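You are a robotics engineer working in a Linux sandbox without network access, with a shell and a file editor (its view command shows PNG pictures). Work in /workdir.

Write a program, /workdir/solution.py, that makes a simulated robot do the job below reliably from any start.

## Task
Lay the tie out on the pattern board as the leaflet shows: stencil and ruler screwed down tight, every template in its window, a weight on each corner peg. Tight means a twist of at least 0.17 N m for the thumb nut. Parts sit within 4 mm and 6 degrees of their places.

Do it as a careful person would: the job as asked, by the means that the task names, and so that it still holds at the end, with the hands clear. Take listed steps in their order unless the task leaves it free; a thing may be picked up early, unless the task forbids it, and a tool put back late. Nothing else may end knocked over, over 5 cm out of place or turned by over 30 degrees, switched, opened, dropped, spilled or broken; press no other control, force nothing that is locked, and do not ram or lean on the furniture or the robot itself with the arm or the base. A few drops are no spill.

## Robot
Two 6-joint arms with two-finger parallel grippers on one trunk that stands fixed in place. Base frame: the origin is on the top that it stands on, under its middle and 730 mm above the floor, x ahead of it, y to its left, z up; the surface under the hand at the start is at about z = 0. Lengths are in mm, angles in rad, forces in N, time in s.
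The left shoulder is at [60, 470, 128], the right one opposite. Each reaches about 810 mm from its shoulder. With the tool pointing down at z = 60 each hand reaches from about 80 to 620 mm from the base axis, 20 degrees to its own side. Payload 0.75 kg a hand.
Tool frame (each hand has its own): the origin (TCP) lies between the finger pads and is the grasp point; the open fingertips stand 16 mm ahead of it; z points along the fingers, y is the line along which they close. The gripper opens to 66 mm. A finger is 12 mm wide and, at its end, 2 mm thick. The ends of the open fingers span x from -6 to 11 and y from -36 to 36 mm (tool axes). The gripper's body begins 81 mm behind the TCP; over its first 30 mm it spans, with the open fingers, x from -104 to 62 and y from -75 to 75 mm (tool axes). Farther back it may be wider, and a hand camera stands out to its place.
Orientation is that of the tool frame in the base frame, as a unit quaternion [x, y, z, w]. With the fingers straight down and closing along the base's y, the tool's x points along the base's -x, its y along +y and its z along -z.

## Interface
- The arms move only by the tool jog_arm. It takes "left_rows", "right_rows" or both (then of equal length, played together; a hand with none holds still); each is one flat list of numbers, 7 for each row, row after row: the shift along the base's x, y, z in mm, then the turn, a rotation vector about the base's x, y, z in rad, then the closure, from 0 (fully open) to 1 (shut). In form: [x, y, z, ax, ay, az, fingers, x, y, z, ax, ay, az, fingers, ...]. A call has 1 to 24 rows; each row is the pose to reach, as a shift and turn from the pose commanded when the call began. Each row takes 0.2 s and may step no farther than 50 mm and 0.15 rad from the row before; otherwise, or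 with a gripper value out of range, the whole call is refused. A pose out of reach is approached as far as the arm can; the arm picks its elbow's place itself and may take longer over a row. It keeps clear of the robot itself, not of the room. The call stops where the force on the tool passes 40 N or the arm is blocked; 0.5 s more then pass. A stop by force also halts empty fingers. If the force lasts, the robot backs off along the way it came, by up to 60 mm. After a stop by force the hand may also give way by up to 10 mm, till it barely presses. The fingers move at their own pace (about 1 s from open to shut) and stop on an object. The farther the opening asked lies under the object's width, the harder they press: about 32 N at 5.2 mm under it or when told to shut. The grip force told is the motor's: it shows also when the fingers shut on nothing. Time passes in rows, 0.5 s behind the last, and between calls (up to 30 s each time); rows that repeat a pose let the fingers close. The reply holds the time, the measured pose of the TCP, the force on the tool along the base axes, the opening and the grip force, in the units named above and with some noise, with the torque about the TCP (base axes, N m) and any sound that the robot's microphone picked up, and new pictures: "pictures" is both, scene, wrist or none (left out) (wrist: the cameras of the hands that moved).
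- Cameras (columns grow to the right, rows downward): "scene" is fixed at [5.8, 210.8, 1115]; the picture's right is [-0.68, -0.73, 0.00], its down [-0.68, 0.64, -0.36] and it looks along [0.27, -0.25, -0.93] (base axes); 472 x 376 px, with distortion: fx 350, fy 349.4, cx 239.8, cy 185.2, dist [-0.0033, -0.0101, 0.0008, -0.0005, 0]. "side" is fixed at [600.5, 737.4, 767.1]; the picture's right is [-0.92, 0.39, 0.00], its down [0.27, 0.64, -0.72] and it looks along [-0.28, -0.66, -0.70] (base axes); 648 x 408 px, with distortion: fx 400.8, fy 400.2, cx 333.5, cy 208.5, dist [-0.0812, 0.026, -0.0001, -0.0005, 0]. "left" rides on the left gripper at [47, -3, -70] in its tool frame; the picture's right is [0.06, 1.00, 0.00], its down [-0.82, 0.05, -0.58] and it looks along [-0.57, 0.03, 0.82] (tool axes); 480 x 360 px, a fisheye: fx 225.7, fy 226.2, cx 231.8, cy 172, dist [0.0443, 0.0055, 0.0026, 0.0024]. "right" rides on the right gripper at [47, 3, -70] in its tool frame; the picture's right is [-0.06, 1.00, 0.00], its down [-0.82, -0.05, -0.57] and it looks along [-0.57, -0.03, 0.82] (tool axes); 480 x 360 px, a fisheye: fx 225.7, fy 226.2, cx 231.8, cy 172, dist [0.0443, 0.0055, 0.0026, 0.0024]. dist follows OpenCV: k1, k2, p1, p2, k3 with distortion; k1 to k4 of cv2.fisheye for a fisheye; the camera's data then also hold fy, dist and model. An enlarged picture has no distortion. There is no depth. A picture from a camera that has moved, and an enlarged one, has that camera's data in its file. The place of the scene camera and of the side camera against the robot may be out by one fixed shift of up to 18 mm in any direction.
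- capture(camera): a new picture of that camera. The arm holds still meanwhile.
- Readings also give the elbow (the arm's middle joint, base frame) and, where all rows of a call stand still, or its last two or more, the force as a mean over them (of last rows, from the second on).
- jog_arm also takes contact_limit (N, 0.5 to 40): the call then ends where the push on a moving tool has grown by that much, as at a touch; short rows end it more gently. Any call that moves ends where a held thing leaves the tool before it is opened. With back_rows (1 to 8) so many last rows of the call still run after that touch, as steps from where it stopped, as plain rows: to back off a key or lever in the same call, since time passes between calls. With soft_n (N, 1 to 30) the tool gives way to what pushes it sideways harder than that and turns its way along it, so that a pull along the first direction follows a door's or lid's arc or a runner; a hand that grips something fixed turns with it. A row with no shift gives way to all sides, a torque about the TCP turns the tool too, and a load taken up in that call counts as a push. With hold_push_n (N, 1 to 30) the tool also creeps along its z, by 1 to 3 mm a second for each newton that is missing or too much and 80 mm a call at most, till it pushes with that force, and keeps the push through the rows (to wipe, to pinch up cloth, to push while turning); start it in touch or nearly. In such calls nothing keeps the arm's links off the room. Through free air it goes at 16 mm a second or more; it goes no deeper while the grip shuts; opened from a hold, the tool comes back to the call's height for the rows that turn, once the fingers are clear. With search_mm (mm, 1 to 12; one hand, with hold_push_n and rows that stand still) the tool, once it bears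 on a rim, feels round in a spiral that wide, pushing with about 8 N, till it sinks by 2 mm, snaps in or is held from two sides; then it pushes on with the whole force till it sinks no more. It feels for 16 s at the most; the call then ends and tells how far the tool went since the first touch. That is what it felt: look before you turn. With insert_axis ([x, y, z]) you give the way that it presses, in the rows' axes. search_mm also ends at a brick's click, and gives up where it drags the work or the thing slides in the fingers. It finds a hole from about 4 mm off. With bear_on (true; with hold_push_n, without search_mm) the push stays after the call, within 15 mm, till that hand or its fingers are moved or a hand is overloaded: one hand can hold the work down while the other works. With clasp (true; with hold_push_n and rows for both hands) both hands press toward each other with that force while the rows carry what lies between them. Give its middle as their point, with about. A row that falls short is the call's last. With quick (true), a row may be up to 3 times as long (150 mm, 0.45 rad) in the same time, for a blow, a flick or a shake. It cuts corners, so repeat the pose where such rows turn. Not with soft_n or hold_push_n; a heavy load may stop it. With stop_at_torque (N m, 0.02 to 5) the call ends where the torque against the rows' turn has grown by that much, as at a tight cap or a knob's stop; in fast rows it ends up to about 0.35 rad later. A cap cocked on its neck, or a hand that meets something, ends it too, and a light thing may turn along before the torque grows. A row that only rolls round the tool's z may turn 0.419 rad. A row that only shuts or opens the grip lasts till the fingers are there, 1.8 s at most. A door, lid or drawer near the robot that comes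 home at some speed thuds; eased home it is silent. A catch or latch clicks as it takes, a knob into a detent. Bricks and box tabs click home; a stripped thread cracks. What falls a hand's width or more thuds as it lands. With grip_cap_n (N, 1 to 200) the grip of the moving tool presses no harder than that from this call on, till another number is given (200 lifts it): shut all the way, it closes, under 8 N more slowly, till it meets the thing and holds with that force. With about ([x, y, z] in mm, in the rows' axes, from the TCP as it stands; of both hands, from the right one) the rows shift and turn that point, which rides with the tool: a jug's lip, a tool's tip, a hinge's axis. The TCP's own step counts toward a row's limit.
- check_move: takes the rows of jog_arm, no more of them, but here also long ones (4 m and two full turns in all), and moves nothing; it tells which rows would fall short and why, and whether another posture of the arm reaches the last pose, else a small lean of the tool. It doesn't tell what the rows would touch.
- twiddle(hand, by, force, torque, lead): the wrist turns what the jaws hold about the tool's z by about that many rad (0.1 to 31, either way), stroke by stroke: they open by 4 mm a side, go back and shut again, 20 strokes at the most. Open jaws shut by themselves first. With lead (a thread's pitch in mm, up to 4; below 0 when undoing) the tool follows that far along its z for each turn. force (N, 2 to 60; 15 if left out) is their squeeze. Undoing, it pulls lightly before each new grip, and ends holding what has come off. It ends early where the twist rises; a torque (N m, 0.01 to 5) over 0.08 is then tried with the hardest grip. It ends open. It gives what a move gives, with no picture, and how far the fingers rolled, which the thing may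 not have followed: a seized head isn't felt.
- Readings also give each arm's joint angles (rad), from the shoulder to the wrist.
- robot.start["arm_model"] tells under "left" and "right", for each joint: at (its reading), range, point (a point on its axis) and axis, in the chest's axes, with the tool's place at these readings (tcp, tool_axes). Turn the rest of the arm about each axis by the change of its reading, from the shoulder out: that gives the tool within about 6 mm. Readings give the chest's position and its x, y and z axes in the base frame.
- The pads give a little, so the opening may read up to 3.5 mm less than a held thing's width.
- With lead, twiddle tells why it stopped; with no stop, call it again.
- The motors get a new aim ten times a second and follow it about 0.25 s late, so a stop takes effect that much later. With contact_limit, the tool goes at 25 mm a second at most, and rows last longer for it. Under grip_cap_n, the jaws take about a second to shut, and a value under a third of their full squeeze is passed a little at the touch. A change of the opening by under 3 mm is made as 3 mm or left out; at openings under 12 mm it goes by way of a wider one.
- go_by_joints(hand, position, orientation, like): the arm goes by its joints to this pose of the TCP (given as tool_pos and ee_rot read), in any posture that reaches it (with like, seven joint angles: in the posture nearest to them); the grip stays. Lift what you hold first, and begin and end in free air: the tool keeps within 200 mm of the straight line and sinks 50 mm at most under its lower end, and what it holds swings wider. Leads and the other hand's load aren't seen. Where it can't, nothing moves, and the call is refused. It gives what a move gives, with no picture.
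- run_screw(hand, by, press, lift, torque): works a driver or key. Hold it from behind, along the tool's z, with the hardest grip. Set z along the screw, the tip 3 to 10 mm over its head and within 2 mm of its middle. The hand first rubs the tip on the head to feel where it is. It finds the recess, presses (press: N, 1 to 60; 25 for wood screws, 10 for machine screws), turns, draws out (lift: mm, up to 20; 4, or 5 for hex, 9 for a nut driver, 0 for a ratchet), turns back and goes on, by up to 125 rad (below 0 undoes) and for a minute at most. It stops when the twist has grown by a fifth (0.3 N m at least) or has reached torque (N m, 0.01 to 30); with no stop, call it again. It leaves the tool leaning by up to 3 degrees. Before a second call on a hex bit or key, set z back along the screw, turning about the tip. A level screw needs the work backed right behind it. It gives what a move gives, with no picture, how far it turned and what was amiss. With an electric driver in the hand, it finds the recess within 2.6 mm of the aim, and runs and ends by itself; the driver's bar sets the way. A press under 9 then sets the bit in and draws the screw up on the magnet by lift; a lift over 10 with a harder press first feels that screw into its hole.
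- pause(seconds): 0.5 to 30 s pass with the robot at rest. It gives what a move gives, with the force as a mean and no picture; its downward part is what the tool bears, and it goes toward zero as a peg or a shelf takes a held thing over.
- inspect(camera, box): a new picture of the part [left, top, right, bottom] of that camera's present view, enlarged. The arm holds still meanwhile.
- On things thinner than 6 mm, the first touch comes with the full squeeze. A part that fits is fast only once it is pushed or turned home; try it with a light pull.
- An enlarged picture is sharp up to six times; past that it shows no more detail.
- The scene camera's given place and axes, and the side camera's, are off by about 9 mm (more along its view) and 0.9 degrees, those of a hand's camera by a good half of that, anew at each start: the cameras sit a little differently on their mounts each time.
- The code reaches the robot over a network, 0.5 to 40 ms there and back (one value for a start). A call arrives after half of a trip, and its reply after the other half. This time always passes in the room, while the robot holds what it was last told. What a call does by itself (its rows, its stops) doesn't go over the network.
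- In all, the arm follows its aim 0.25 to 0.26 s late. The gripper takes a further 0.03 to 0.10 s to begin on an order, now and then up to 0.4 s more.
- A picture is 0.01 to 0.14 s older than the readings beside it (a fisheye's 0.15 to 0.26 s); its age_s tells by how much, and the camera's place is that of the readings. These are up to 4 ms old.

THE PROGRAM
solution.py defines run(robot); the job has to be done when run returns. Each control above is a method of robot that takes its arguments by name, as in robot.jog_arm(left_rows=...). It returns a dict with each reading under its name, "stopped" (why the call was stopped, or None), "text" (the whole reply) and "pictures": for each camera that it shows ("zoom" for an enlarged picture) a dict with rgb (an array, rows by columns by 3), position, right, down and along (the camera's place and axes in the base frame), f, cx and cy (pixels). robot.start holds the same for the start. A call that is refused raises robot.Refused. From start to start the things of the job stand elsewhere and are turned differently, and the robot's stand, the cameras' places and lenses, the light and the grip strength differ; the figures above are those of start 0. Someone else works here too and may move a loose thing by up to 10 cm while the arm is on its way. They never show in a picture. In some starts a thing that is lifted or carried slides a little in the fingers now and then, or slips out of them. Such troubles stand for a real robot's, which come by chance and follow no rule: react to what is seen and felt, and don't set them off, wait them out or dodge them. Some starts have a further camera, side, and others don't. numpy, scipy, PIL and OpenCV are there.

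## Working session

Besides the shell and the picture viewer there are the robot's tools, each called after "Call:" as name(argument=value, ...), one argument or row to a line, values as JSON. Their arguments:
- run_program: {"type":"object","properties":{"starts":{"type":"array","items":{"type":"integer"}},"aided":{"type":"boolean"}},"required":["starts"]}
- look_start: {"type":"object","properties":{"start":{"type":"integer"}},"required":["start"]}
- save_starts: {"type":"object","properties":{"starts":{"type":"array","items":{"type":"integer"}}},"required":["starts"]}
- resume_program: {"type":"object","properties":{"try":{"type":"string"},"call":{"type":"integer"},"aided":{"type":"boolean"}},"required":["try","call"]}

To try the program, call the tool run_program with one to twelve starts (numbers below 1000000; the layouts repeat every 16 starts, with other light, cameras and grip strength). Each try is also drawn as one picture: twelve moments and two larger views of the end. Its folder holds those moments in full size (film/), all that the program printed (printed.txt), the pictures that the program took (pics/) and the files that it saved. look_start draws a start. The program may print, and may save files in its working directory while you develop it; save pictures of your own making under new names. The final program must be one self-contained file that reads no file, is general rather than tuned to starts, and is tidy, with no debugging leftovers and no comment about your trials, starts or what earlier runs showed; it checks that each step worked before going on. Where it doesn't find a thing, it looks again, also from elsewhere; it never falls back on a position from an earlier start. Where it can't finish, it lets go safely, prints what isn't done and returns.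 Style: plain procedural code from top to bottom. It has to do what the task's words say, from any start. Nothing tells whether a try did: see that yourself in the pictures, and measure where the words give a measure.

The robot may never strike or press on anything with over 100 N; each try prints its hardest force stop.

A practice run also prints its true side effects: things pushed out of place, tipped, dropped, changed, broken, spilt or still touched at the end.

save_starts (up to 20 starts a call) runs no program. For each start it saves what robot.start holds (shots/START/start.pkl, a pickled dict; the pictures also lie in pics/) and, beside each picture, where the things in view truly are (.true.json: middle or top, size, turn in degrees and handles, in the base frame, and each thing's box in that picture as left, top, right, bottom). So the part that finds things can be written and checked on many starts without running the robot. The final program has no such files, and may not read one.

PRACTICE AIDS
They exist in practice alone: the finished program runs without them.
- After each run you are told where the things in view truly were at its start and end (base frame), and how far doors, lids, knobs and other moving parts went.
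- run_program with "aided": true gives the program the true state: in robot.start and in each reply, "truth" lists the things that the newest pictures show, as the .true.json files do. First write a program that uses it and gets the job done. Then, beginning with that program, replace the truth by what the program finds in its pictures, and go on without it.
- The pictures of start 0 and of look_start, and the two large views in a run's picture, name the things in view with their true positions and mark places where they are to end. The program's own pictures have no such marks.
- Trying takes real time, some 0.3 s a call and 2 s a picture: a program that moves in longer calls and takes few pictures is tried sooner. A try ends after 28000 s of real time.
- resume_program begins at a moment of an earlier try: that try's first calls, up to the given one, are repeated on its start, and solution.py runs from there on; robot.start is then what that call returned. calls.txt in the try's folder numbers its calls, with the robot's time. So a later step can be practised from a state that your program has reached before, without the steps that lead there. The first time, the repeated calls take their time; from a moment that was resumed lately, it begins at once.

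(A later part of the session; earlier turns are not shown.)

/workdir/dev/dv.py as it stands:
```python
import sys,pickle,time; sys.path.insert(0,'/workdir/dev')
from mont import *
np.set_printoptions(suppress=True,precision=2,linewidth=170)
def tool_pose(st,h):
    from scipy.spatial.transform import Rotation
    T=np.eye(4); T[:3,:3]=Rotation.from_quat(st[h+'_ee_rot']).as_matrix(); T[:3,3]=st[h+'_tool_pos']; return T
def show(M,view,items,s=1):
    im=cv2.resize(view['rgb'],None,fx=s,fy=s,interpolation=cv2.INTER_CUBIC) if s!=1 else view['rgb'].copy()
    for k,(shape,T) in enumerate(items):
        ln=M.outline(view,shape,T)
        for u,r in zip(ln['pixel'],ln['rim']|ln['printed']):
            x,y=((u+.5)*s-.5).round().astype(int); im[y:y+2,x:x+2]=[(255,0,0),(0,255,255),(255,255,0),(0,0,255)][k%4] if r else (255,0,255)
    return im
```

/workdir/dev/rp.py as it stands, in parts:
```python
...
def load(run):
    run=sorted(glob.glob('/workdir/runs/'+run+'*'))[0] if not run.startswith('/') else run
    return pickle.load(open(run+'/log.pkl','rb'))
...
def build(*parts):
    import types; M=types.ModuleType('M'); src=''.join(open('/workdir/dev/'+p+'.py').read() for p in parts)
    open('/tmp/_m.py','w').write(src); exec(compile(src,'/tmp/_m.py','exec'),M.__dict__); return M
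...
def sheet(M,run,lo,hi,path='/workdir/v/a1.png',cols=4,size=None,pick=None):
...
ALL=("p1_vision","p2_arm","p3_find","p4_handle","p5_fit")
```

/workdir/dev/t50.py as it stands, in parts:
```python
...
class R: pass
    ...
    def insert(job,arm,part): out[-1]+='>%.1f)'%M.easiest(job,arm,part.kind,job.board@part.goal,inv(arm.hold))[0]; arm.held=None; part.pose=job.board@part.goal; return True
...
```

```bash
cd /workdir; sed -n 184,345p runs/024_start7/printed.txt | cut -c1-170
```

```text
checkpoint p6 571
[571] INSTALL orange right 0.4 False 10 0.0
[576] locate orange 1.0 129 0.64 [ 432.73 -372.64    8.46] [-0.98  0.59 -0.57] 0.04
[579] at grip [0.84 0.36 0.2  0.17]
[580] closed 8.8 [0.05 0.54 0.08 0.17]
[586] hold 0.87 79 0.71 [ 0.35  0.4  -1.72] [ 0.03 -0.92 -0.2 ]
[586] sighted stencil 0.91 145 [ 0.59 -0.36 -0.13] [ 0.01 -0.07  0.61]
[592] tap 2 [ 0.93  0.71 10.93  0.62 -0.46  0.  ] [ 0.19 -0.1   0.17]
[598] sighted stencil 0.86 216 [-0.07  0.13  0.04] [ 0.   -0.    0.23]
[598] verify orange True 0.68 0.94 104 0.68 [ 0.51 -0.36  0.05] [-0.01 -0.02 -0.01]
checkpoint p7 598
[598] INSTALL purple right 0.82 False 14 11.46
[601] locate purple 0.99 125 0.63 [ 306.66 -237.64    9.79] [-1.67  0.12  1.04] 5.3
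[603] at grip [1.22 1.   0.08 0.29]
[604] closed 13.2 [0.36 1.58 0.1  0.16]
[610] hold 0.68 56 0.24 [-1.19  7.03 -3.64] [3.69 6.09 3.98]
[610] sighted stencil 0.85 75 [ 0.24 -0.31  0.03] [-0.03 -0.03 -0.25]
[623] tap 8 [ 0.35  0.02 10.04 -0.06  0.18 -0.05] [1.14 3.38 3.96]
[634] tap 6 [ 0.29  0.95 10.65  0.74 -0.31 -0.03] [0.66 2.01 8.26]
[649] tap 8 [ 0.33  1.38 11.74  0.58  0.01 -0.02] [1.14 3.57 3.66]
[652] hold 0.61 48 0.25 [ 0.37 -0.04  0.01] [ 0.    0.   -0.11]
[652] sighted stencil 0.89 84 [ 0.14 -0.31  0.25] [ 0.01 -0.03  0.05]
[661] tap 3 [ 1.24  0.5   9.56  0.12 -0.24  0.11] [2.32 3.04 3.78]
[667] tap 1 [ 0.59  0.02 10.96  0.39 -0.31 -0.28] [0.3  0.43 8.26]
[682] tap 9 [ 0.41  0.56 11.26  0.62 -0.41  0.05] [1.13 2.96 5.48]
[685] hold 0.56 44 0.22 [ 0.11  0.21 -0.01] [ 0.01  0.   -0.29]
[685] sighted stencil 0.93 83 [-0.09 -0.43  0.26] [ 0.03 -0.02  0.08]
[691] tap 3 [-0.93 -0.02 10.55  0.26 -0.26 -0.25] [-0.25  0.77  8.66]
[701] tap 5 [-0.23  0.28 11.75  0.25 -0.43 -0.1 ] [1.07 2.28 8.47]
[716] tap 7 [ 0.45  0.97 10.66  0.41 -0.6   0.07] [2.01 3.72 3.89]
[719] hold 0.58 46 0.25 [ 0.02 -0.2  -0.  ] [0.01 0.   0.14]
[719] sighted stencil 0.91 83 [-0.17  1.14  0.59] [-0.11 -0.06 -0.13]
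[732] tap 7 [ 1.21  1.02 11.03  0.66 -0.45  0.01] [0.98 3.17 3.34]
[743] tap 4 [0.17 1.27 9.52 0.18 0.03 0.01] [0.79 3.28 2.54]
[753] tap 4 [-0.15  0.87 10.23  0.74 -0.55  0.1 ] [1.04 3.25 2.35]
[756] hold 0.57 45 0.24 [-0.05  0.1  -0.  ] [ 0.01 -0.   -0.08]
[756] sighted stencil 0.91 87 [-0.08 -0.47  0.46] [-0.1  -0.04  0.04]
[770] tap 7 [ 1.73  0.51 11.39  0.01 -0.81 -0.02] [1.61 3.36 2.69]
[783] tap 6 [ 0.02  0.02  9.97  0.57 -0.73  0.03] [1.39 3.46 2.81]
[796] tap 6 [ 0.26  1.33 10.67  0.57 -0.57  0.04] [1.36 3.42 2.59]
[801] hold 0.94 114 0.49 [-0.24 -4.95  2.45] [-2.4  -6.34 -2.96]
[803] set down [-0.28  0.49 -0.19]
[806] INSTALL purple right 1.64 False 14 11.46
[809] locate purple 0.99 173 0.47 [ 306.2  -236.3     8.66] [-0.5   0.16 -1.13] 0.03
[812] at grip [1.38 0.73 0.06 0.17]
[813] closed 12.8 [1.62 0.41 0.04 0.25]
[820] hold 0.39 40 0.21 [-0.89 -0.06 -0.05] [-0.    0.05 -0.25]
[820] sighted stencil 0.98 45 [-1.23 -3.11 -0.64] [-0.16  0.01 -0.01]
[827] tap 1 [ 0.26  0.6  10.42  0.47 -0.11  0.07] [0.2  1.62 2.17]
[836] tap 3 [ 0.19  1.22 10.17  0.88 -0.01  0.01] [0.31 1.54 2.04]
[847] tap 6 [0.19 1.29 9.41 0.63 0.21 0.1 ] [0.41 2.01 2.15]
[850] hold 0.82 70 0.36 [ 0.17  4.91 -4.36] [-1.39 -0.48 -0.49]
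[850] sighted stencil 0.92 69 [1.04 2.17 0.55] [ 0.   -0.07 -0.09]
[861] tap 7 [ 0.15  1.6   9.43  0.72 -0.15 -0.03] [-0.02  2.14  5.34]
[874] tap 7 [ 0.39  0.39 11.33  0.22 -0.16 -0.04] [0.55 0.95 4.96]
[886] tap 6 [ 0.23  0.45 11.33  0.31 -0.25  0.04] [-0.48 -0.06  4.85]
[889] hold 0.72 62 0.31 [ 0.06 -0.03 -0.  ] [ 0.   -0.01  0.11]
[889] sighted stencil 0.97 69 [0.59 1.41 0.18] [-0.   -0.04  0.07]
[905] tap 9 [-0.54  0.84  9.9   0.9  -0.34 -0.01] [-1.1   4.81 -2.64]
[911] sighted stencil 0.8 136 [ 0.08 -0.96  0.31] [-0.07 -0.02  0.08]
[911] verify purple False 0.41 0.88 107 0.58 [-0.96  1.45 -1.96] [-0.24  0.64  0.33]
checkpoint p8 911
[911] INSTALL yellow right 1.73 False 14 21.77
[916] locate yellow 0.96 114 0.57 [ 321.41 -413.87    4.22] [-1.2  -1.39 -0.49] 19.02
[918] at grip [0.33 0.8  0.17 0.13]
[919] closed 12.8 [0.98 1.1  0.17 0.13]
[926] hold 0.58 62 0.32 [-0.51  0.64 -1.02] [1.86 0.49 0.5 ]
[926] sighted stencil 0.9 27 [-0.81 -0.16  0.32] [-0.08 -0.04 -0.16]
[926] sighted stencil 0.9 38 [-1.16 -0.73  0.51] [-0.04 -0.09  0.09]
[932] tap 2 [ 0.15  0.39 10.14  0.3   0.12  0.09] [-0.76 -0.32  0.01]
[938] sighted stencil 0.68 67 [0.78 1.27 0.48] [ 0.05 -0.05 -0.07]
[938] verify yellow True 0.38 0.95 72 0.38 [-0.76 -1.43 -0.09] [-0.02 -0.03 -0.56]
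checkpoint p9 938
[938] INSTALL teal right 0.51 True 10 0.0
[941] locate teal 1.0 102 0.53 [ 386.33 -219.64    8.82] [-0.34  1.15 -0.1 ] 0.09
[945] at grip [0.93 0.11 0.   0.4 ]
[946] closed 8.8 [1.08 0.48 0.   0.42]
[951] hold 0.96 72 0.55 [ 0.79  0.84 -2.78] [3.87 0.87 0.59]
[953] set down [ 0.09  0.42 -0.58]
[956] INSTALL teal left 0.29 False 10 0.0
[965] locate teal 1.0 76 0.51 [140.02  -0.65  -0.72] [ 0.1   0.42 -0.17] 0.1
[967] at grip [1.43 0.33 0.07 0.6 ]
[968] closed 8.8 [1.36 3.12 0.58 0.51]
[974] hold 0.76 41 0.41 [-2.45  0.26  0.39] [-4.43  4.42  0.69]
[974] sighted stencil 0.98 90 [-0.14 -0.17  0.36] [-0.02 -0.01  0.04]
[987] tap 8 [ 1.09  0.11 10.61  0.37 -0.81 -0.1 ] [1.46 0.16 5.44]
[996] tap 3 [ 0.   -0.32 10.96 -0.1  -0.25  0.03] [-0.85  0.08  2.92]
[1006] tap 5 [ 0.91 -0.68 10.51 -0.1  -0.48  0.03] [ 0.88 -0.88  5.46]
[1009] hold 0.76 41 0.4 [-0.  0. -0.] [-0.    0.01 -0.28]
[1009] sighted stencil 0.87 33 [ 0.8  -0.02  0.37] [-0.06 -0.03  0.06]
[1014] tap 1 [-0.06 -0.51 10.68 -0.42 -0.58  0.28] [-0.47 -0.33  5.07]
[1021] tap 1 [ 0.43 -0.83  9.82 -0.19 -0.24 -0.09] [-0.16  0.05  5.49]
[1031] tap 5 [ 1.07 -0.44 10.57 -0.43 -0.26 -0.09] [ 0.93 -0.15  5.42]
[1034] hold 0.64 35 0.38 [ 0.05 -0.   -0.02] [ 0.   -0.01  0.08]
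[1034] sighted stencil 0.94 45 [-0.49 -0.39  1.04] [ 0.04 -0.04 -0.05]
[1046] tap 7 [ 0.32 -1.07 11.16 -0.63 -0.23  0.02] [-1.25 -0.29  2.13]
[1056] tap 4 [ 0.99 -0.69 11.24 -0.62 -0.69  0.04] [-1.08 -0.11  1.94]
[1071] tap 9 [ 0.17 -0.4  11.46  0.06  0.01  0.1 ] [-1.25  0.31  2.2 ]
[1074] hold 0.95 45 0.4 [-0.33  0.07 -0.04] [ 0.01 -0.06 -1.26]
[1074] sighted stencil 1.0 22 [ 1.2   1.56 -0.73] [-0.14  0.09 -0.23]
[1074] sighted stencil 0.94 44 [ 0.11  1.66 -0.87] [-0.23  0.06  0.06]
[1080] tap 3 [ 0.02 -0.15 10.47 -0.15 -0.29  0.02] [1.12 0.55 7.  ]
[1094] tap 9 [ 0.64 -1.64 11.59 -0.5  -0.19 -0.  ] [ 0.86 -1.84  7.01]
[1103] tap 5 [ 1.16 -0.    9.6  -0.27 -0.31  0.03] [0.74 0.18 6.78]
[1106] hold 0.93 44 0.37 [ 0.04 -0.01 -0.02] [-0.01 -0.03  0.01]
[1106] sighted stencil 0.93 43 [-0.22 -1.43  0.85] [ 0.03 -0.04 -0.17]
[1119] tap 9 [ 0.04 -0.54 10.11 -0.41 -0.42  0.27] [-0.28 -0.28  4.8 ]
[1126] tap 2 [ 1.   -0.69 11.33 -0.17 -0.53 -0.11] [ 0.66 -0.01  4.89]
[1137] tap 5 [ 0.59 -0.03  9.65 -0.28 -0.54 -0.07] [0.27 0.09 4.74]
[1142] hold 1.0 75 0.52 [ 3.27  0.69 -2.4 ] [ 5.67 -2.68  1.2 ]
[1145] set down [ 0.41 -0.78 -0.85]
[1148] INSTALL teal left 0.33 False 14 0.0
[1155] locate teal 1.0 83 0.53 [138.78  -1.82  -0.64] [-1.13 -0.21  1.08] 0.09
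[1157] at grip [0.74 0.84 0.1  0.12]
[1158] closed 12.8 [1.61 2.85 0.31 0.39]
[1164] hold 0.73 36 0.43 [ 0.06  0.47 -0.15] [-0.06 -0.   -0.05]
[1164] sighted stencil 0.91 177 [-0.39  0.07 -0.87] [ 0.11  0.07 -0.02]
[1170] tap 2 [ 1.04 -0.59 10.33 -0.14 -0.24  0.13] [0.34 0.02 2.22]
[1177] tap 1 [ 0.48 -0.61 10.13 -0.22 -0.33 -0.01] [-0.21  0.14  2.21]
[1187] tap 4 [ 2.17  0.03 10.52 -0.05 -0.81 -0.09] [ 0.22 -0.11  2.06]
[1190] hold 0.91 41 0.58 [-0.06 -0.26 -0.1 ] [-7.54  3.38 -0.17]
[1190] sighted stencil 0.91 178 [ 0.5  -0.51  0.01] [ 0.08 -0.01 -0.03]
[1200] tap 5 [ 0.59  0.31 11.45  0.01 -1.23  0.02] [0.24 0.05 2.98]
[1210] tap 6 [ 0.6  -0.57  9.98 -0.17 -0.6  -0.05] [ 1.05 -0.69  5.79]
[1224] tap 8 [ 1.21 -0.36 10.58 -0.42 -0.84 -0.12] [-0.15  1.34  2.98]
[1227] hold 0.84 38 0.46 [-0.09 -0.1  -0.04] [-0.    0.01  0.1 ]
[1227] sighted stencil 0.85 152 [0.48 0.02 0.18] [ 0.06 -0.03  0.17]
[1235] tap 3 [ 0.86 -1.01 10.73 -0.41 -0.5   0.04] [-0.51  1.29  2.63]
[1245] tap 5 [ 1.36 -1.   10.21 -0.75 -0.35 -0.18] [ 1.5  -0.46  6.09]
[1257] tap 6 [ 0.37 -1.13 10.75 -0.68  0.05  0.06] [-0.18 -0.2   2.54]
[1260] hold 0.8 36 0.51 [0.02 0.02 0.01] [-0.02  0.01 -0.23]
[1260] sighted stencil 0.85 161 [-0.13  0.02 -0.08] [ 0.02 -0.03  0.01]
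[1268] tap 3 [ 0.43 -0.88 10.95 -0.57 -0.03  0.05] [-0.24  0.16  2.77]
[1276] tap 2 [ 0.81 -0.11 11.69 -0.48 -0.27  0.05] [-0.32  0.42  2.74]
[1283] tap 1 [ 0.99 -0.77  9.51 -0.4  -0.18  0.06] [-0.18 -0.13  2.92]
[1286] hold 0.8 36 0.49 [-0.03 -0.02  0.01] [-0.02  0.01 -0.02]
[1286] sighted stencil 0.86 165 [-0.29  0.01  0.19] [ 0.09  0.04 -0.15]
[1292] tap 1 [ 0.07  0.35 10.46 -0.25 -0.15  0.02] [-0.42  1.68  2.53]
[1299] tap 1 [ 1.34 -0.97  9.48 -0.34 -0.23  0.16] [0.27 0.14 2.57]
[1308] tap 4 [-0.61 -1.55  9.55 -0.72 -0.79  0.2 ] [-0.54  0.21  2.51]
[1315] hold 0.72 41 0.37 [ 0.19 -2.03  0.07] [0.01 0.05 0.58]
[1317] set down [ 0.43 -1.17  1.27]
[1320] INSTALL teal left 1.0 False 10 0.0
[1328] locate teal 0.99 74 0.59 [137.9   -2.61  -0.24] [-0.88  0.74 -0.81] 0.07
[1330] at grip [0.51 0.57 0.12 0.07]
[1331] closed 8.8 [1.81 0.52 0.33 0.27]
[1337] hold 0.98 45 0.46 [-1.77  0.43 -0.15] [-0.01 -0.02  0.24]
[1337] sighted stencil 0.89 73 [-0.93  1.37 -0.98] [-0.29  0.06 -0.31]
[1345] tap 4 [ 0.75 -0.65 10.46  0.09 -0.63 -0.02] [-0.87 -0.26  2.93]
[1350] tap 2 [ 0.84 -0.06 10.48 -0.04 -0.3  -0.02] [0.43 0.34 6.99]
[1357] tap 2 [ 0.28 -0.82 10.37 -0.38 -0.31 -0.11] [-1.2  -0.51  3.21]
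[1360] hold 0.95 43 0.43 [ 0.1  -0.03 -0.09] [-0.   -0.    0.02]
[1360] sighted stencil 0.91 63 [ 1.53 -0.53 -0.06] [-0.08  0.03  0.21]
[1374] tap 8 [-0.71 -0.56 11.09 -0.36 -0.26 -0.01] [-2.03 -0.4   1.94]
[1381] tap 2 [ 0.27  1.43 10.7  -0.13 -0.72 -0.09] [0.38 1.25 5.61]
[1387] tap 1 [ 0.74 -0.23 10.7  -0.13 -0.37 -0.03] [ 0.65 -0.19  5.55]
[1390] hold 0.89 45 0.47 [ 0.91  0.54 -2.52] [2.74 5.76 0.43]
[1390] sighted stencil 0.88 64 [ 0.11  0.87 -0.37] [-0.3  -0.12  0.  ]
[1398] tap 2 [ 0.56 -0.09 11.45  0.13 -0.82 -0.32] [-1.4  -0.21  0.99]
[1404] sighted stencil 0.79 142 [-0.59 -1.47  0.1 ] [0.19 0.02 0.2 ]
[1404] verify teal True 0.54 0.72 60 0.54 [-0.23  1.38 -0.11] [ 0.02  0.01 -0.6 ]
checkpoint p10 1404
```

```bash
cd /workdir; cat > dev/t52.py <<'E'
import sys; sys.path.insert(0,'/workdir/dev')
from rp import *
M=build(*ALL)
L=load('024_start7')
for i in (598,601,609,610,651,652,718,755,801,809,819,820,849,850,888,889,911,938,973,974,1008,1033,1073,1105,1142,1163,1189,1226,1285,1336,1359,1389,1404,1460,1463,len(L)-10):
    tr=L[i]['r'].get('truth') or []
    print(i,L[i]['name'],[(t['name'][:12],t['centre'],t['yaw'],t.get('tilt')) for t in tr if (('lower' in t['name'] or 'tip' in t['name']) and (i<940 or i>1400)) or ('collar' in t['name'] and i>940 and abs(t['centre'][1])<200) or 'stencil' in t['name']])
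sheet(M,'024_start7',0,0,pick=(609,610,651,652,819,820,849,850,888,889,910,911))
E
python3 dev/t52.py; python3 -c "
import pickle;L=pickle.load(open('runs/024_start7/log.pkl','rb'));print(L[610]['r']['truth'][0])"
```

```text
598 inspect [('tie stencil', [394.0, 39.0, 37.0], -90.0, 0), ('lower blade ', [311.0, -233.0, 21.0], -153.0, 0), ('tip template', [416.0, -33.0, 37.0], -90.0, 0)]
601 inspect [('tie stencil', [394.0, 39.0, 37.0], -90.0, 0), ('lower blade ', [311.0, -233.0, 21.0], -153.0, 0), ('tip template', [416.0, -33.0, 37.0], -90.0, 0)]
609 capture [('tie stencil', [394.0, 39.0, 37.0], -90.0, 0), ('lower blade ', [417.0, 7.0, 51.0], -89.0, 4), ('tip template', [416.0, -33.0, 37.0], -90.0, 0)]
610 inspect [('tie stencil', [394.0, 39.0, 37.0], -90.0, 0), ('lower blade ', [417.0, 7.0, 51.0], -89.0, 4), ('tip template', [416.0, -33.0, 37.0], -90.0, 0)]
651 capture [('tie stencil', [394.0, 39.0, 37.0], -90.0, 0), ('lower blade ', [418.0, 2.0, 46.0], -94.0, 8), ('tip template', [416.0, -34.0, 37.0], -90.0, 0)]
652 inspect [('tie stencil', [394.0, 39.0, 37.0], -90.0, 0), ('lower blade ', [418.0, 2.0, 47.0], -94.0, 8), ('tip template', [416.0, -34.0, 37.0], -90.0, 0)]
718 capture [('tie stencil', [394.0, 39.0, 37.0], -90.0, 0), ('lower blade ', [419.0, 1.0, 48.0], -94.0, 9), ('tip template', [416.0, -34.0, 37.0], -90.0, 0)]
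755 capture [('tie stencil', [394.0, 39.0, 37.0], -90.0, 0), ('lower blade ', [419.0, 3.0, 51.0], -94.0, 8), ('tip template', [416.0, -34.0, 37.0], -90.0, 0)]
801 inspect [('tie stencil', [394.0, 39.0, 37.0], -90.0, 0), ('lower blade ', [306.0, -233.0, 41.0], -158.0, 9), ('tip template', [416.0, -34.0, 37.0], -90.0, 0)]
809 inspect [('tie stencil', [394.0, 39.0, 37.0], -90.0, 0), ('lower blade ', [309.0, -233.0, 21.0], -154.0, 0), ('tip template', [416.0, -34.0, 37.0], -90.0, 0)]
819 capture [('tie stencil', [394.0, 39.0, 37.0], -90.0, 0), ('lower blade ', [420.0, 3.0, 51.0], -90.0, 0), ('tip template', [416.0, -34.0, 37.0], -90.0, 0)]
820 inspect [('tie stencil', [394.0, 39.0, 37.0], -90.0, 0), ('lower blade ', [420.0, 3.0, 51.0], -90.0, 0), ('tip template', [416.0, -34.0, 37.0], -90.0, 0)]
849 capture [('tie stencil', [394.0, 39.0, 37.0], -90.0, 0), ('lower blade ', [417.0, 1.0, 41.0], -90.0, 0), ('tip template', [416.0, -34.0, 37.0], -90.0, 1)]
850 inspect [('tie stencil', [394.0, 39.0, 37.0], -90.0, 0), ('lower blade ', [417.0, 1.0, 41.0], -90.0, 0), ('tip template', [416.0, -34.0, 37.0], -90.0, 1)]
888 capture [('tie stencil', [394.0, 39.0, 37.0], -90.0, 0), ('lower blade ', [416.0, -5.0, 48.0], -90.0, 1), ('tip template', [416.0, -34.0, 37.0], -90.0, 0)]
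889 inspect [('tie stencil', [394.0, 39.0, 37.0], -90.0, 0), ('lower blade ', [416.0, -5.0, 48.0], -90.0, 1), ('tip template', [416.0, -34.0, 37.0], -90.0, 0)]
911 inspect [('tie stencil', [394.0, 39.0, 37.0], -90.0, 0), ('lower blade ', [418.0, 3.0, 37.0], -90.0, 0), ('tip template', [418.0, -28.0, 44.0], -85.0, 35)]
938 inspect [('tie stencil', [394.0, 39.0, 37.0], -90.0, 0), ('lower blade ', [419.0, 2.0, 41.0], -89.0, 13), ('tip template', [418.0, -27.0, 44.0], -86.0, 33)]
973 capture [('tie stencil', [394.0, 39.0, 37.0], -90.0, 0), ('collar templ', [450.0, 120.0, 54.0], -90.0, 0)]
974 inspect [('tie stencil', [394.0, 39.0, 37.0], -90.0, 0), ('collar templ', [450.0, 120.0, 54.0], -90.0, 0)]
1008 capture [('tie stencil', [394.0, 39.0, 37.0], -90.0, 0), ('collar templ', [454.0, 118.0, 44.0], -90.0, 6)]
1033 capture [('tie stencil', [394.0, 39.0, 37.0], -90.0, 0), ('collar templ', [455.0, 120.0, 42.0], -90.0, 6)]
1073 capture [('tie stencil', [394.0, 39.0, 37.0], -90.0, 0), ('collar templ', [452.0, 120.0, 43.0], -90.0, 6)]
1105 capture [('tie stencil', [394.0, 39.0, 37.0], -90.0, 0), ('collar templ', [454.0, 122.0, 41.0], -89.0, 6)]
1142 inspect [('tie stencil', [394.0, 39.0, 37.0], -90.0, 0), ('collar templ', [142.0, -1.0, 28.0], -89.0, 6)]
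1163 capture [('tie stencil', [394.0, 39.0, 37.0], -90.0, 0), ('collar templ', [453.0, 120.0, 54.0], -90.0, 1)]
1189 capture [('tie stencil', [394.0, 39.0, 37.0], -90.0, 0), ('collar templ', [453.0, 120.0, 44.0], -90.0, 0)]
1226 capture [('tie stencil', [394.0, 39.0, 37.0], -90.0, 0), ('collar templ', [452.0, 119.0, 44.0], -90.0, 8)]
1285 capture [('tie stencil', [394.0, 39.0, 37.0], -90.0, 0), ('collar templ', [453.0, 118.0, 47.0], -89.0, 7)]
1336 capture [('tie stencil', [394.0, 39.0, 37.0], -90.0, 0), ('collar templ', [453.0, 120.0, 52.0], -90.0, 0)]
1359 capture [('tie stencil', [394.0, 39.0, 37.0], -90.0, 0), ('collar templ', [452.0, 120.0, 42.0], -90.0, 1)]
1389 capture [('tie stencil', [394.0, 39.0, 37.0], -90.0, 0), ('collar templ', [455.0, 120.0, 43.0], -90.0, 0)]
1404 inspect [('tie stencil', [394.0, 39.0, 37.0], -90.0, 0), ('lower blade ', [418.0, 0.0, 39.0], -90.0, 4), ('tip template', [416.0, -34.0, 39.0], -90.0, 5), ('collar templ', [453.0, 120.0, 37.0], -90.0, 0)]
1460 inspect [('tie stencil', [394.0, 39.0, 37.0], -90.0, 0), ('lower blade ', [418.0, 0.0, 39.0], -90.0, 4), ('tip template', [416.0, -34.0, 39.0], -90.0, 5), ('collar templ', [379.0, 120.0, 37.0], -90.0, 0), ('collar templ', [453.0, 120.0, 37.0], -90.0, 0)]
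1463 inspect [('tie stencil', [394.0, 39.0, 37.0], -90.0, 0), ('lower blade ', [418.0, 0.0, 39.0], -90.0, 4), ('tip template', [416.0, -34.0, 39.0], -90.0, 5), ('collar templ', [379.0, 120.0, 37.0], -90.0, 0), ('collar templ', [453.0, 120.0, 37.0], -90.0, 0)]
1634 capture [('tie stencil', [394.0, 39.0, 37.0], -90.0, 0), ('lower blade ', [418.0, 0.0, 39.0], -90.0, 4), ('tip template', [416.0, -34.0, 39.0], -90.0, 5), ('collar templ', [379.0, 120.0, 37.0], -90.0, 0), ('collar templ', [453.0, 120.0, 37.0], -90.0, 0)]
{'name': 'pattern board', 'centre': [394.0, 39.0, 28.0], 'size': [380.0, 220.0, 37.0], 'yaw': -90.0, 'tilt': 0, 'foot_top_z': [9.0, 46.0]}
```

View /workdir/v/a1.png

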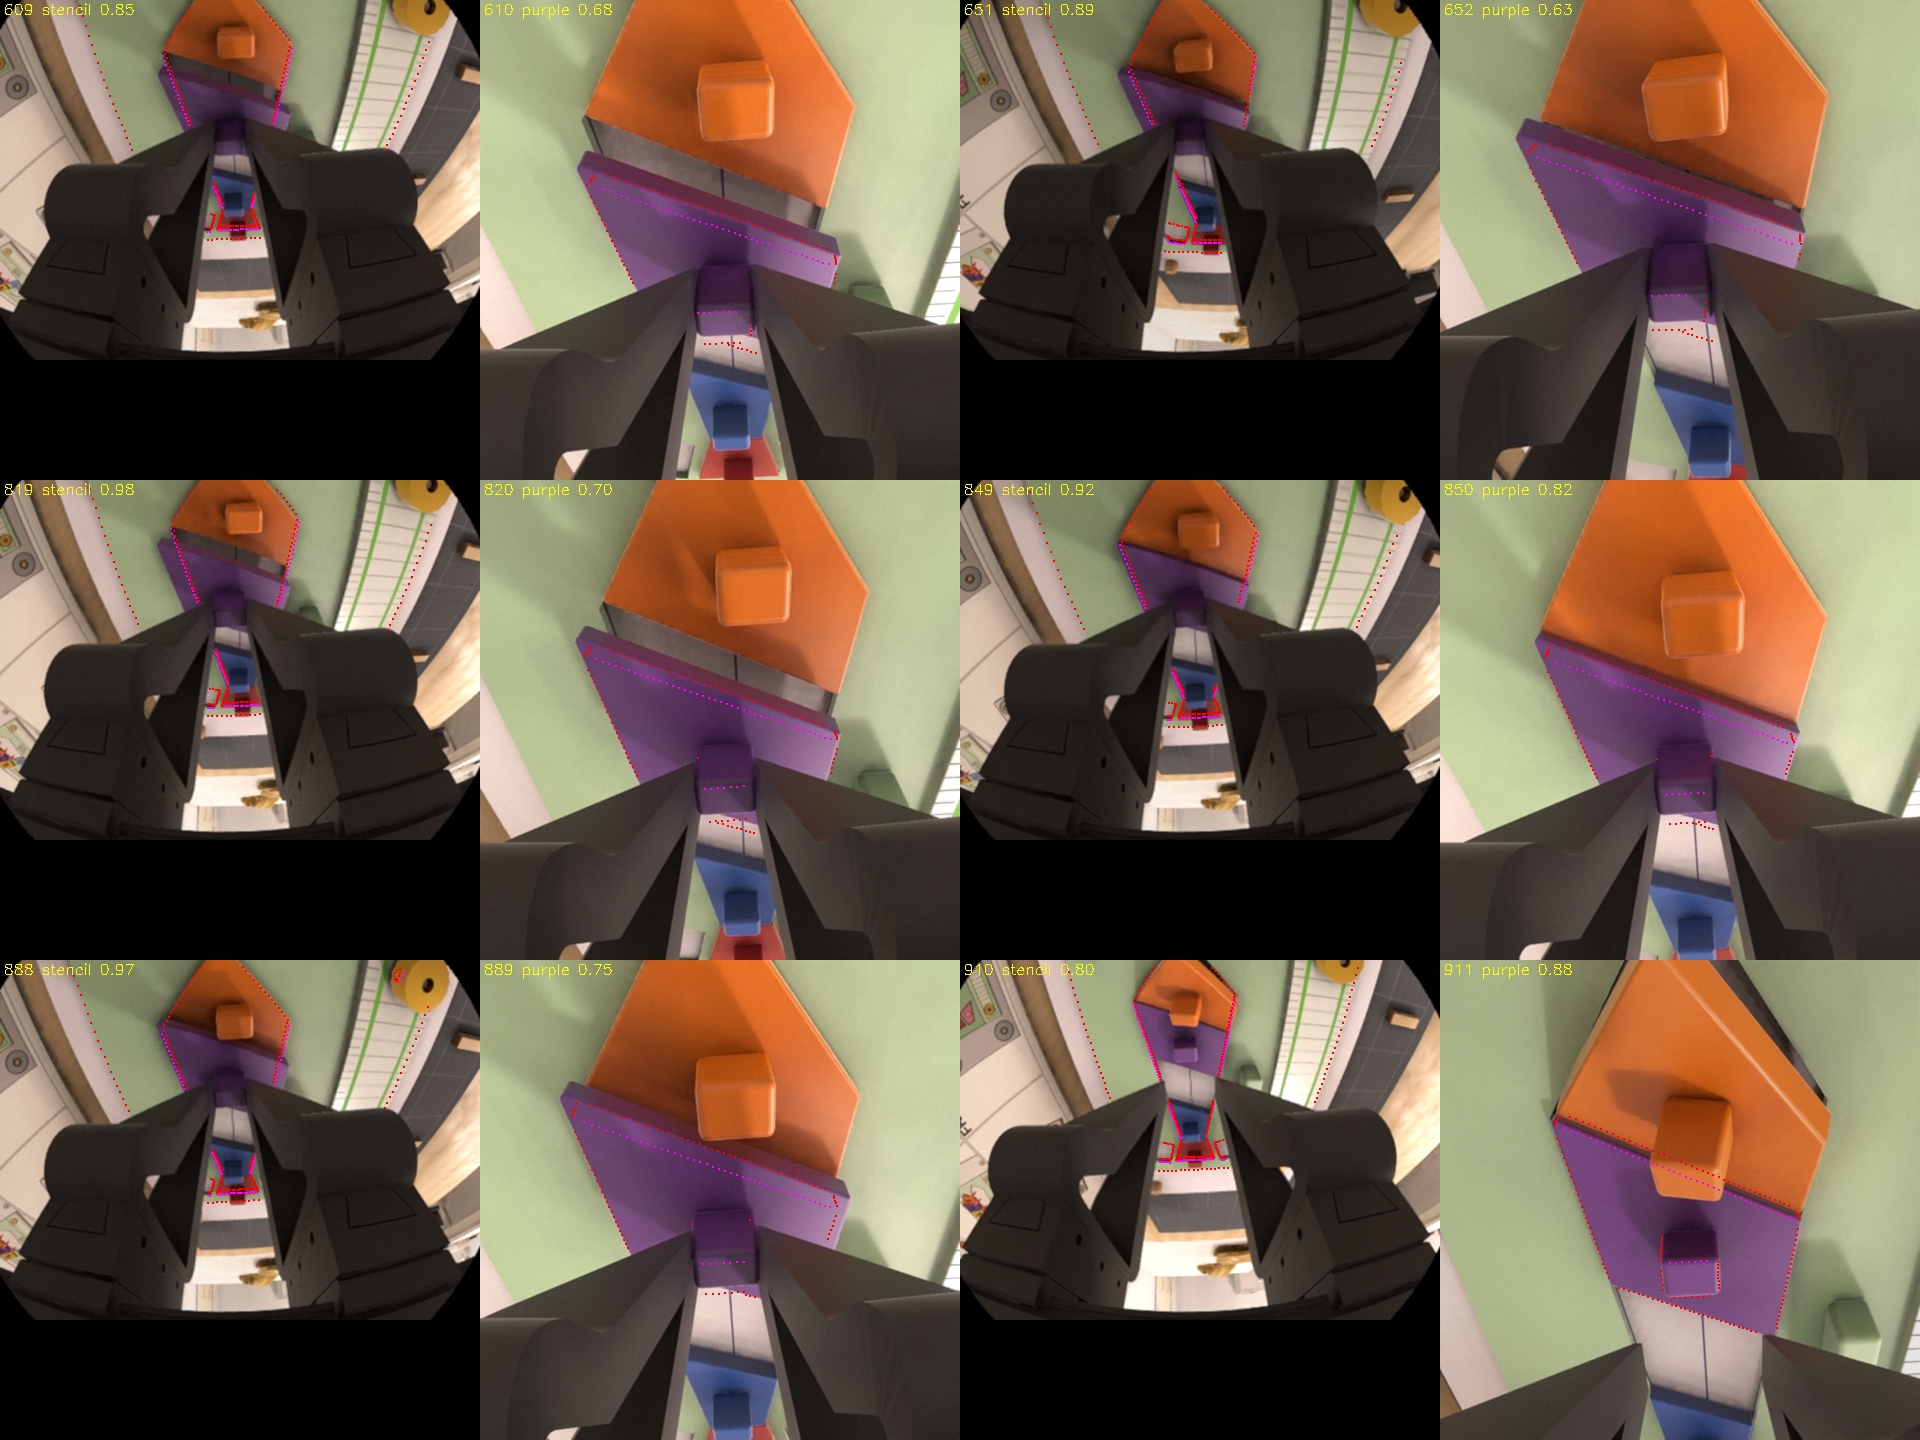

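```bash
cd /workdir; for r in 024_start0 024_start14; do echo == $r; awk '/checkpoint p4/{f=1} /checkpoint p11/{f=0} f' runs/$r/printed.txt | grep -v "locate\|at grip\|sighted\|checkpoint\|set down" | cut -c1-130; done
```

```text
== 024_start0
[442] INSTALL blue right 1.95 False 14 21.77
[450] closed 12.8 [0.66 1.27 0.74 0.22]
[456] hold 0.92 73 0.5 [-0.44  0.65 -0.32] [ 0.02  0.   -0.54]
[461] tap 2 [-0.14  0.19 10.85  0.56  0.4  -0.  ] [ 0.04 -2.66  0.4 ]
[467] verify blue True 0.37 0.69 71 0.37 [-0.44 -1.74  0.07] [ 0.05 -0.    0.53]
[467] INSTALL red right 0.52 True 10 0.0
[476] closed 8.8 [1.39 0.8  0.06 0.22]
[481] hold 0.47 29 0.23 [ 0.71  0.2  -0.13] [ 0.04 -0.   -0.55]
[486] INSTALL red left 0.29 False 10 0.0
[498] closed 8.8 [0.6  0.12 0.22 0.14]
[504] hold 0.89 47 0.37 [-0.29  0.25  0.07] [-0.   -0.01  0.14]
[513] tap 5 [ 0.82 -0.83 10.45 -0.53 -0.2  -0.11] [ 0.33 -0.24  0.49]
[519] verify red True 0.67 1.0 97 0.67 [ 0.33 -0.22 -0.01] [0.04 0.06 0.62]
[519] INSTALL orange right 0.02 False 10 0.0
[527] closed 8.8 [1.52 1.26 0.32 0.48]
[533] hold 0.99 82 0.63 [ 0.16  0.28 -0.21] [-0.05  0.08 -0.17]
[538] tap 1 [ 0.53  0.96  9.23  0.4  -0.43  0.31] [-0.04  0.2   0.48]
[544] verify orange True 0.74 1.0 117 0.74 [0.07 0.11 0.  ] [-0.01  0.    0.16]
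[544] INSTALL purple right 0.18 False 14 0.0
[550] closed 12.8 [0.31 0.45 0.35 0.2 ]
[556] hold 1.0 90 0.61 [-0.38  0.24 -4.47] [-1.99  0.05 -0.93]
[570] tap 9 [-0.28  0.44 10.65  0.3   0.    0.09] [-0.01  0.11  1.08]
[576] verify purple True 0.59 1.0 92 0.59 [-1.32 -0.1  -0.05] [-0.07  0.03 -1.06]
[576] INSTALL yellow right 1.42 False 14 11.46
[583] closed 12.8 [1.23 0.82 0.02 0.33]
[590] hold 0.56 64 0.39 [-0.43  0.46 -1.06] [ 1.32  0.38 -0.1 ]
[602] tap 7 [ 0.06  0.29 10.4   0.66 -0.02 -0.01] [-0.05 -0.58 -0.36]
[608] verify yellow True 0.57 1.0 109 0.57 [-0.87 -1.61 -0.2 ] [-0.12  0.02 -0.62]
[608] INSTALL teal right 0.51 True 10 0.0
[614] closed 8.8 [0.88 0.36 0.15 0.12]
[619] hold 1.0 64 0.58 [ 0.36  0.35 -4.84] [-0.08 -0.78 -0.18]
[624] INSTALL teal left 0.59 False 10 0.0
[636] closed 8.8 [0.82 0.51 0.31 0.18]
[642] hold 0.45 21 0.26 [-0.15  0.22  0.05] [ 0.05 -0.   -0.38]
[653] tap 6 [ 0.37 -0.15  9.62 -0.12 -0.78 -0.04] [ 0.1  -0.05 -0.16]
[659] verify teal True 0.61 1.0 83 0.61 [-0.08  0.83 -0.18] [-0.05 -0.02  0.55]
[659] INSTALL pink right 2.23 False 14 21.77
[668] closed 12.8 [1.06 0.34 0.3  0.54]
[674] hold 0.89 54 0.34 [-0.42 -0.14 -0.05] [-0.    0.02 -0.44]
[683] tap 4 [ 0.6  -0.04 10.85  0.05 -0.24  0.22] [-0.08  0.28  8.02]
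[698] tap 9 [ 0.64  1.06 10.41  0.56 -0.37  0.01] [1.52 2.5  4.16]
[712] tap 9 [-1.1   1.26 10.34  0.81  0.22 -0.02] [-0.34  1.59  7.62]
[715] hold 0.4 32 0.22 [-0.14 -0.59 -0.04] [ 0.01  0.01 -0.23]
[723] tap 3 [ 0.53  1.2   9.71  0.47 -0.14  0.08] [-0.14  0.15  0.14]
[729] verify pink True 0.41 0.86 62 0.41 [ 0.49  0.15 -0.05] [ 0.   -0.02 -0.17]
== 024_start14
[427] INSTALL blue right 0.52 True 14 0.0
[443] closed 12.8 [0.22 0.21 0.08 0.19]
[448] hold 0.96 61 0.52 [ 0.2  -0.92 -2.51] [ 5.59  0.45 -0.06]
[453] INSTALL blue left 0.26 False 14 0.0
[466] closed 12.8 [0.41 1.34 0.01 0.08]
[472] hold 0.98 55 0.56 [ 0.11 -0.05  0.06] [ 0.05 -0.02  0.08]
[477] tap 2 [ 0.22 -0.42 10.21 -0.66 -0.09 -0.13] [0.32 1.35 0.33]
[483] verify blue False 0.35 1.0 95 0.73 [ 3.56 -0.17  3.  ] [ 1.89 -8.05 -0.5 ]
[486] verify blue False 0.37 1.0 79 0.61 [ 3.54 -0.52  2.79] [ 1.44 -8.29 -0.79]
[489] verify blue False 0.29 1.0 80 0.78 [ 3.33 -0.28  3.71] [ 0.91 -8.26 -0.38]
[493] verify blue False 0.33 1.0 82 0.64 [ 2.34 -0.72  2.47] [-6.88 -8.15 -0.03]
[497] spot blue [417.26  63.46  38.  ] 1.0 93 0.67 10.84 [418.56  60.71  26.65]
[497] INSTALL blue left 0.17 False 14 0.0
[504] closed 12.8 [3.53 1.14 0.03 0.16]
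[508] hold 0.77 45 0.43 [ 0.06 -1.09  0.08] [-0.03 -0.03 -0.18]
[514] tap 2 [ 0.98 -0.92 11.48 -0.42 -0.88  0.16] [0.65 0.36 4.89]
[528] tap 9 [ 0.56 -0.43  9.3  -0.18 -0.64  0.16] [ 2.22 -2.52  4.53]
[542] tap 8 [-0.33 -0.56 10.27  0.12  0.01 -0.21] [-0.51 -0.52  1.02]
[548] verify blue True 0.71 1.0 93 0.71 [ 0.49 -3.6   0.16] [-0.01 -0.03  0.13]
[551] verify blue True 0.53 1.0 69 0.53 [ 1.11 -3.29  0.05] [ 0.03 -0.02 -0.01]
[554] verify blue True 0.67 1.0 82 0.67 [ 1.2  -2.65  0.23] [-0.03 -0.12  0.43]
[554] INSTALL red right 0.51 True 14 0.0
[564] closed 12.8 [1.03 0.31 0.17 0.39]
[569] hold 0.52 42 0.35 [-0.21  0.51  0.12] [-0.05 -0.01 -0.01]
[574] INSTALL red left 0.33 False 10 0.0
[586] closed 8.8 [0.45 0.18 0.12 0.24]
[592] hold 1.0 49 0.49 [ 0.2   0.32 -0.09] [ 0.01 -0.01  0.07]
[601] tap 5 [-0.   -0.33 10.71 -0.47 -0.01 -0.2 ] [-0.54 -0.04  4.56]
[608] tap 2 [ 0.68 -0.4  10.68 -0.7  -0.37 -0.3 ] [-0.52 -0.59  4.48]
[617] tap 4 [ 0.14 -0.16 11.08 -0.36 -0.12 -0.21] [-0.47  0.54  4.52]
[620] hold 1.0 48 0.49 [-0.01 -0.14  0.11] [ 0.01  0.02 -0.09]
[634] tap 9 [ 0.53  1.12  9.68 -0.33 -0.35 -0.01] [-0.13  1.13  0.24]
[640] verify red True 0.61 1.0 91 0.61 [-0.26 -0.32  0.36] [ 0.01 -0.14  0.17]
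[640] INSTALL orange right 0.09 False 14 0.0
[649] closed 12.8 [1.09 0.2  0.16 0.59]
[655] hold 1.0 75 0.73 [-0.3   0.14  0.03] [ 0.01  0.03 -0.37]
[665] tap 3 [ 0.64  0.38 11.34  0.1  -0.33  0.16] [-0.41 -0.56  0.79]
[671] verify orange True 0.66 1.0 108 0.66 [-0.06 -0.63  0.21] [ 0.06 -0.02  0.22]
[671] INSTALL purple right 0.54 False 14 11.46
[677] closed 0.0 [0.96 1.66 0.1  0.37]
[679] INSTALL purple right 0.69 False 10 11.46
[687] spot purple [ 323.15 -320.79   14.  ] 0.97 150 0.45 0.04 [ 324.01 -320.65    8.75]
[687] INSTALL purple right 0.57 False 14 11.46
[695] closed 12.8 [1.66 0.73 0.09 0.83]
[701] hold 0.53 42 0.3 [-0.37  0.23 -0.03] [-0.01 -0.01  0.17]
[715] tap 9 [ 0.85  0.24  9.32 -0.1  -0.09  0.01] [2.39 1.81 4.84]
[732] tap 9 [ 0.6  -0.02 13.11  0.7  -0.6   0.02] [-0.58  0.2   0.87]
[738] verify purple True 0.52 0.98 80 0.52 [-1.45 -0.39  0.11] [ 0.01  0.04 -0.27]
[738] INSTALL yellow right 2.18 False 14 11.46
[746] closed 12.8 [1.21 0.   0.25 0.37]
[752] hold 0.8 53 0.4 [-0.36  0.31 -1.16] [-0.33  2.4   0.16]
[759] tap 5 [ 0.23  1.72 10.62  1.4   0.18 -0.05] [0.95 2.15 8.23]
[769] tap 6 [ 0.66  1.13  9.4   1.48 -0.06 -0.1 ] [1.23 2.37 8.31]
[782] tap 9 [-0.16 -0.13  8.68  0.51  0.29 -0.12] [-0.83 -0.31  0.9 ]
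[788] verify yellow True 0.59 0.95 105 0.59 [-1.37  0.09 -0.19] [-0.09 -0.03 -0.13]
[788] INSTALL teal right 2.14 True 14 11.46
[801] closed 12.8 [0.91 0.1  0.03 0.28]
[807] hold 0.97 61 0.58 [-0.12 -0.14 -0.23] [ 0.07 -0.02  0.86]
[812] INSTALL teal left 0.34 False 10 0.0
[823] closed 8.8 [0.77 1.52 0.09 0.12]
[829] hold 0.95 41 0.41 [-1.38  0.9  -0.14] [-0.04 -0.01  0.2 ]
[838] tap 4 [ 0.14 -0.58 11.   -0.4  -0.58  0.24] [-0.76  0.59 -0.11]
[844] verify teal True 0.54 0.78 63 0.54 [ 0.76 -0.61  0.05] [ 0.03 -0.08  0.05]
[844] INSTALL pink right 0.53 True 14 0.0
[852] closed 12.8 [0.87 0.32 0.32 0.24]
[857] hold 0.6 39 0.28 [0.97 1.84 0.03] [-0.01  0.01 -0.1 ]
[862] INSTALL pink left 0.33 False 10 0.0
[876] closed 8.8 [0.41 0.43 0.36 0.86]
[882] hold 0.66 37 0.32 [-2.43 -0.5   0.  ] [-0.03  0.04 -1.39]
[886] tap 2 [ 0.39 -0.61  9.49  0.12 -0.18  0.05] [ 1.56 -0.84  7.43]
[892] tap 3 [ 0.96 -1.06 10.   -0.45 -0.44 -0.15] [ 1.19 -0.59  7.39]
[904] tap 9 [ 0.74  0.58 10.11 -0.58  0.01  0.19] [0.6  0.43 7.43]
[907] hold 0.83 41 0.4 [-0.44  0.06 -0.12] [-0.06 -0.01  1.27]
[919] tap 9 [-0.16 -0.05 11.59 -0.36  0.14  0.03] [-0.9  -0.42  7.07]
[925] tap 2 [ 0.63 -1.2  10.04 -0.8  -0.33 -0.04] [ 0.34 -1.    6.68]
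[932] tap 3 [ 1.17 -0.76 10.4  -0.68 -0.43  0.3 ] [ 0.87 -0.96  6.44]
[935] hold 0.96 48 0.45 [ 0.04 -0.01 -0.13] [-0.05  0.   -0.04]
[943] tap 5 [-0.19 -0.5  10.76 -0.28  0.26  0.12] [ 1.03 -1.72  6.87]
[951] tap 4 [ 0.36 -0.19 10.69 -0.62 -0.22 -0.19] [0.62 0.03 6.7 ]
[961] tap 5 [-0.04 -0.97 11.34 -0.28  0.14 -0.11] [ 0.02 -0.99  6.91]
[964] hold 0.96 47 0.43 [ 0.08 -0.04 -0.11] [-0.05  0.    0.  ]
[976] tap 9 [-0.12 -0.09  8.51 -0.67 -0.3   0.05] [-0.39  1.08  6.41]
[988] tap 8 [ 0.56 -0.83 10.59 -0.1  -0.16  0.22] [-0.6  -1.35  6.49]
[997] tap 5 [ 1.53  0.29  9.98  0.03 -0.96 -0.33] [1.12 0.8  6.22]
[1000] hold 0.77 38 0.37 [ 0.05 -0.03 -0.08] [-0.05 -0.    0.02]
[1006] tap 2 [-1.03 -1.18 11.41 -0.4  -0.27  0.  ] [-1.03 -1.03  6.25]
[1015] tap 3 [ 0.97 -1.09 10.44 -0.05 -0.48  0.22] [ 1.07 -1.72  6.34]
[1026] tap 6 [ 1.15 -0.11 11.48 -0.39 -0.84  0.01] [0.83 0.1  6.25]
[1031] hold 1.0 51 0.55 [ 3.34  0.95 -2.18] [ 1.34 -3.41  0.79]
[1037] INSTALL pink left 1.07 False 10 0.0
[1043] closed 8.8 [0.94 0.42 0.34 0.42]
[1050] hold 1.0 47 0.46 [-2.   -0.37  0.04] [0.   0.   0.03]
[1060] tap 5 [ 0.9  -0.09 11.47 -0.19 -1.16  0.07] [0.17 1.02 4.61]
[1071] tap 5 [ 0.38 -0.33 10.45  0.03 -0.7   0.06] [-1.32  0.01  0.77]
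[1077] verify pink True 0.56 1.0 78 0.56 [0.8  0.79 0.  ] [-0.01  0.04  0.1 ]
```

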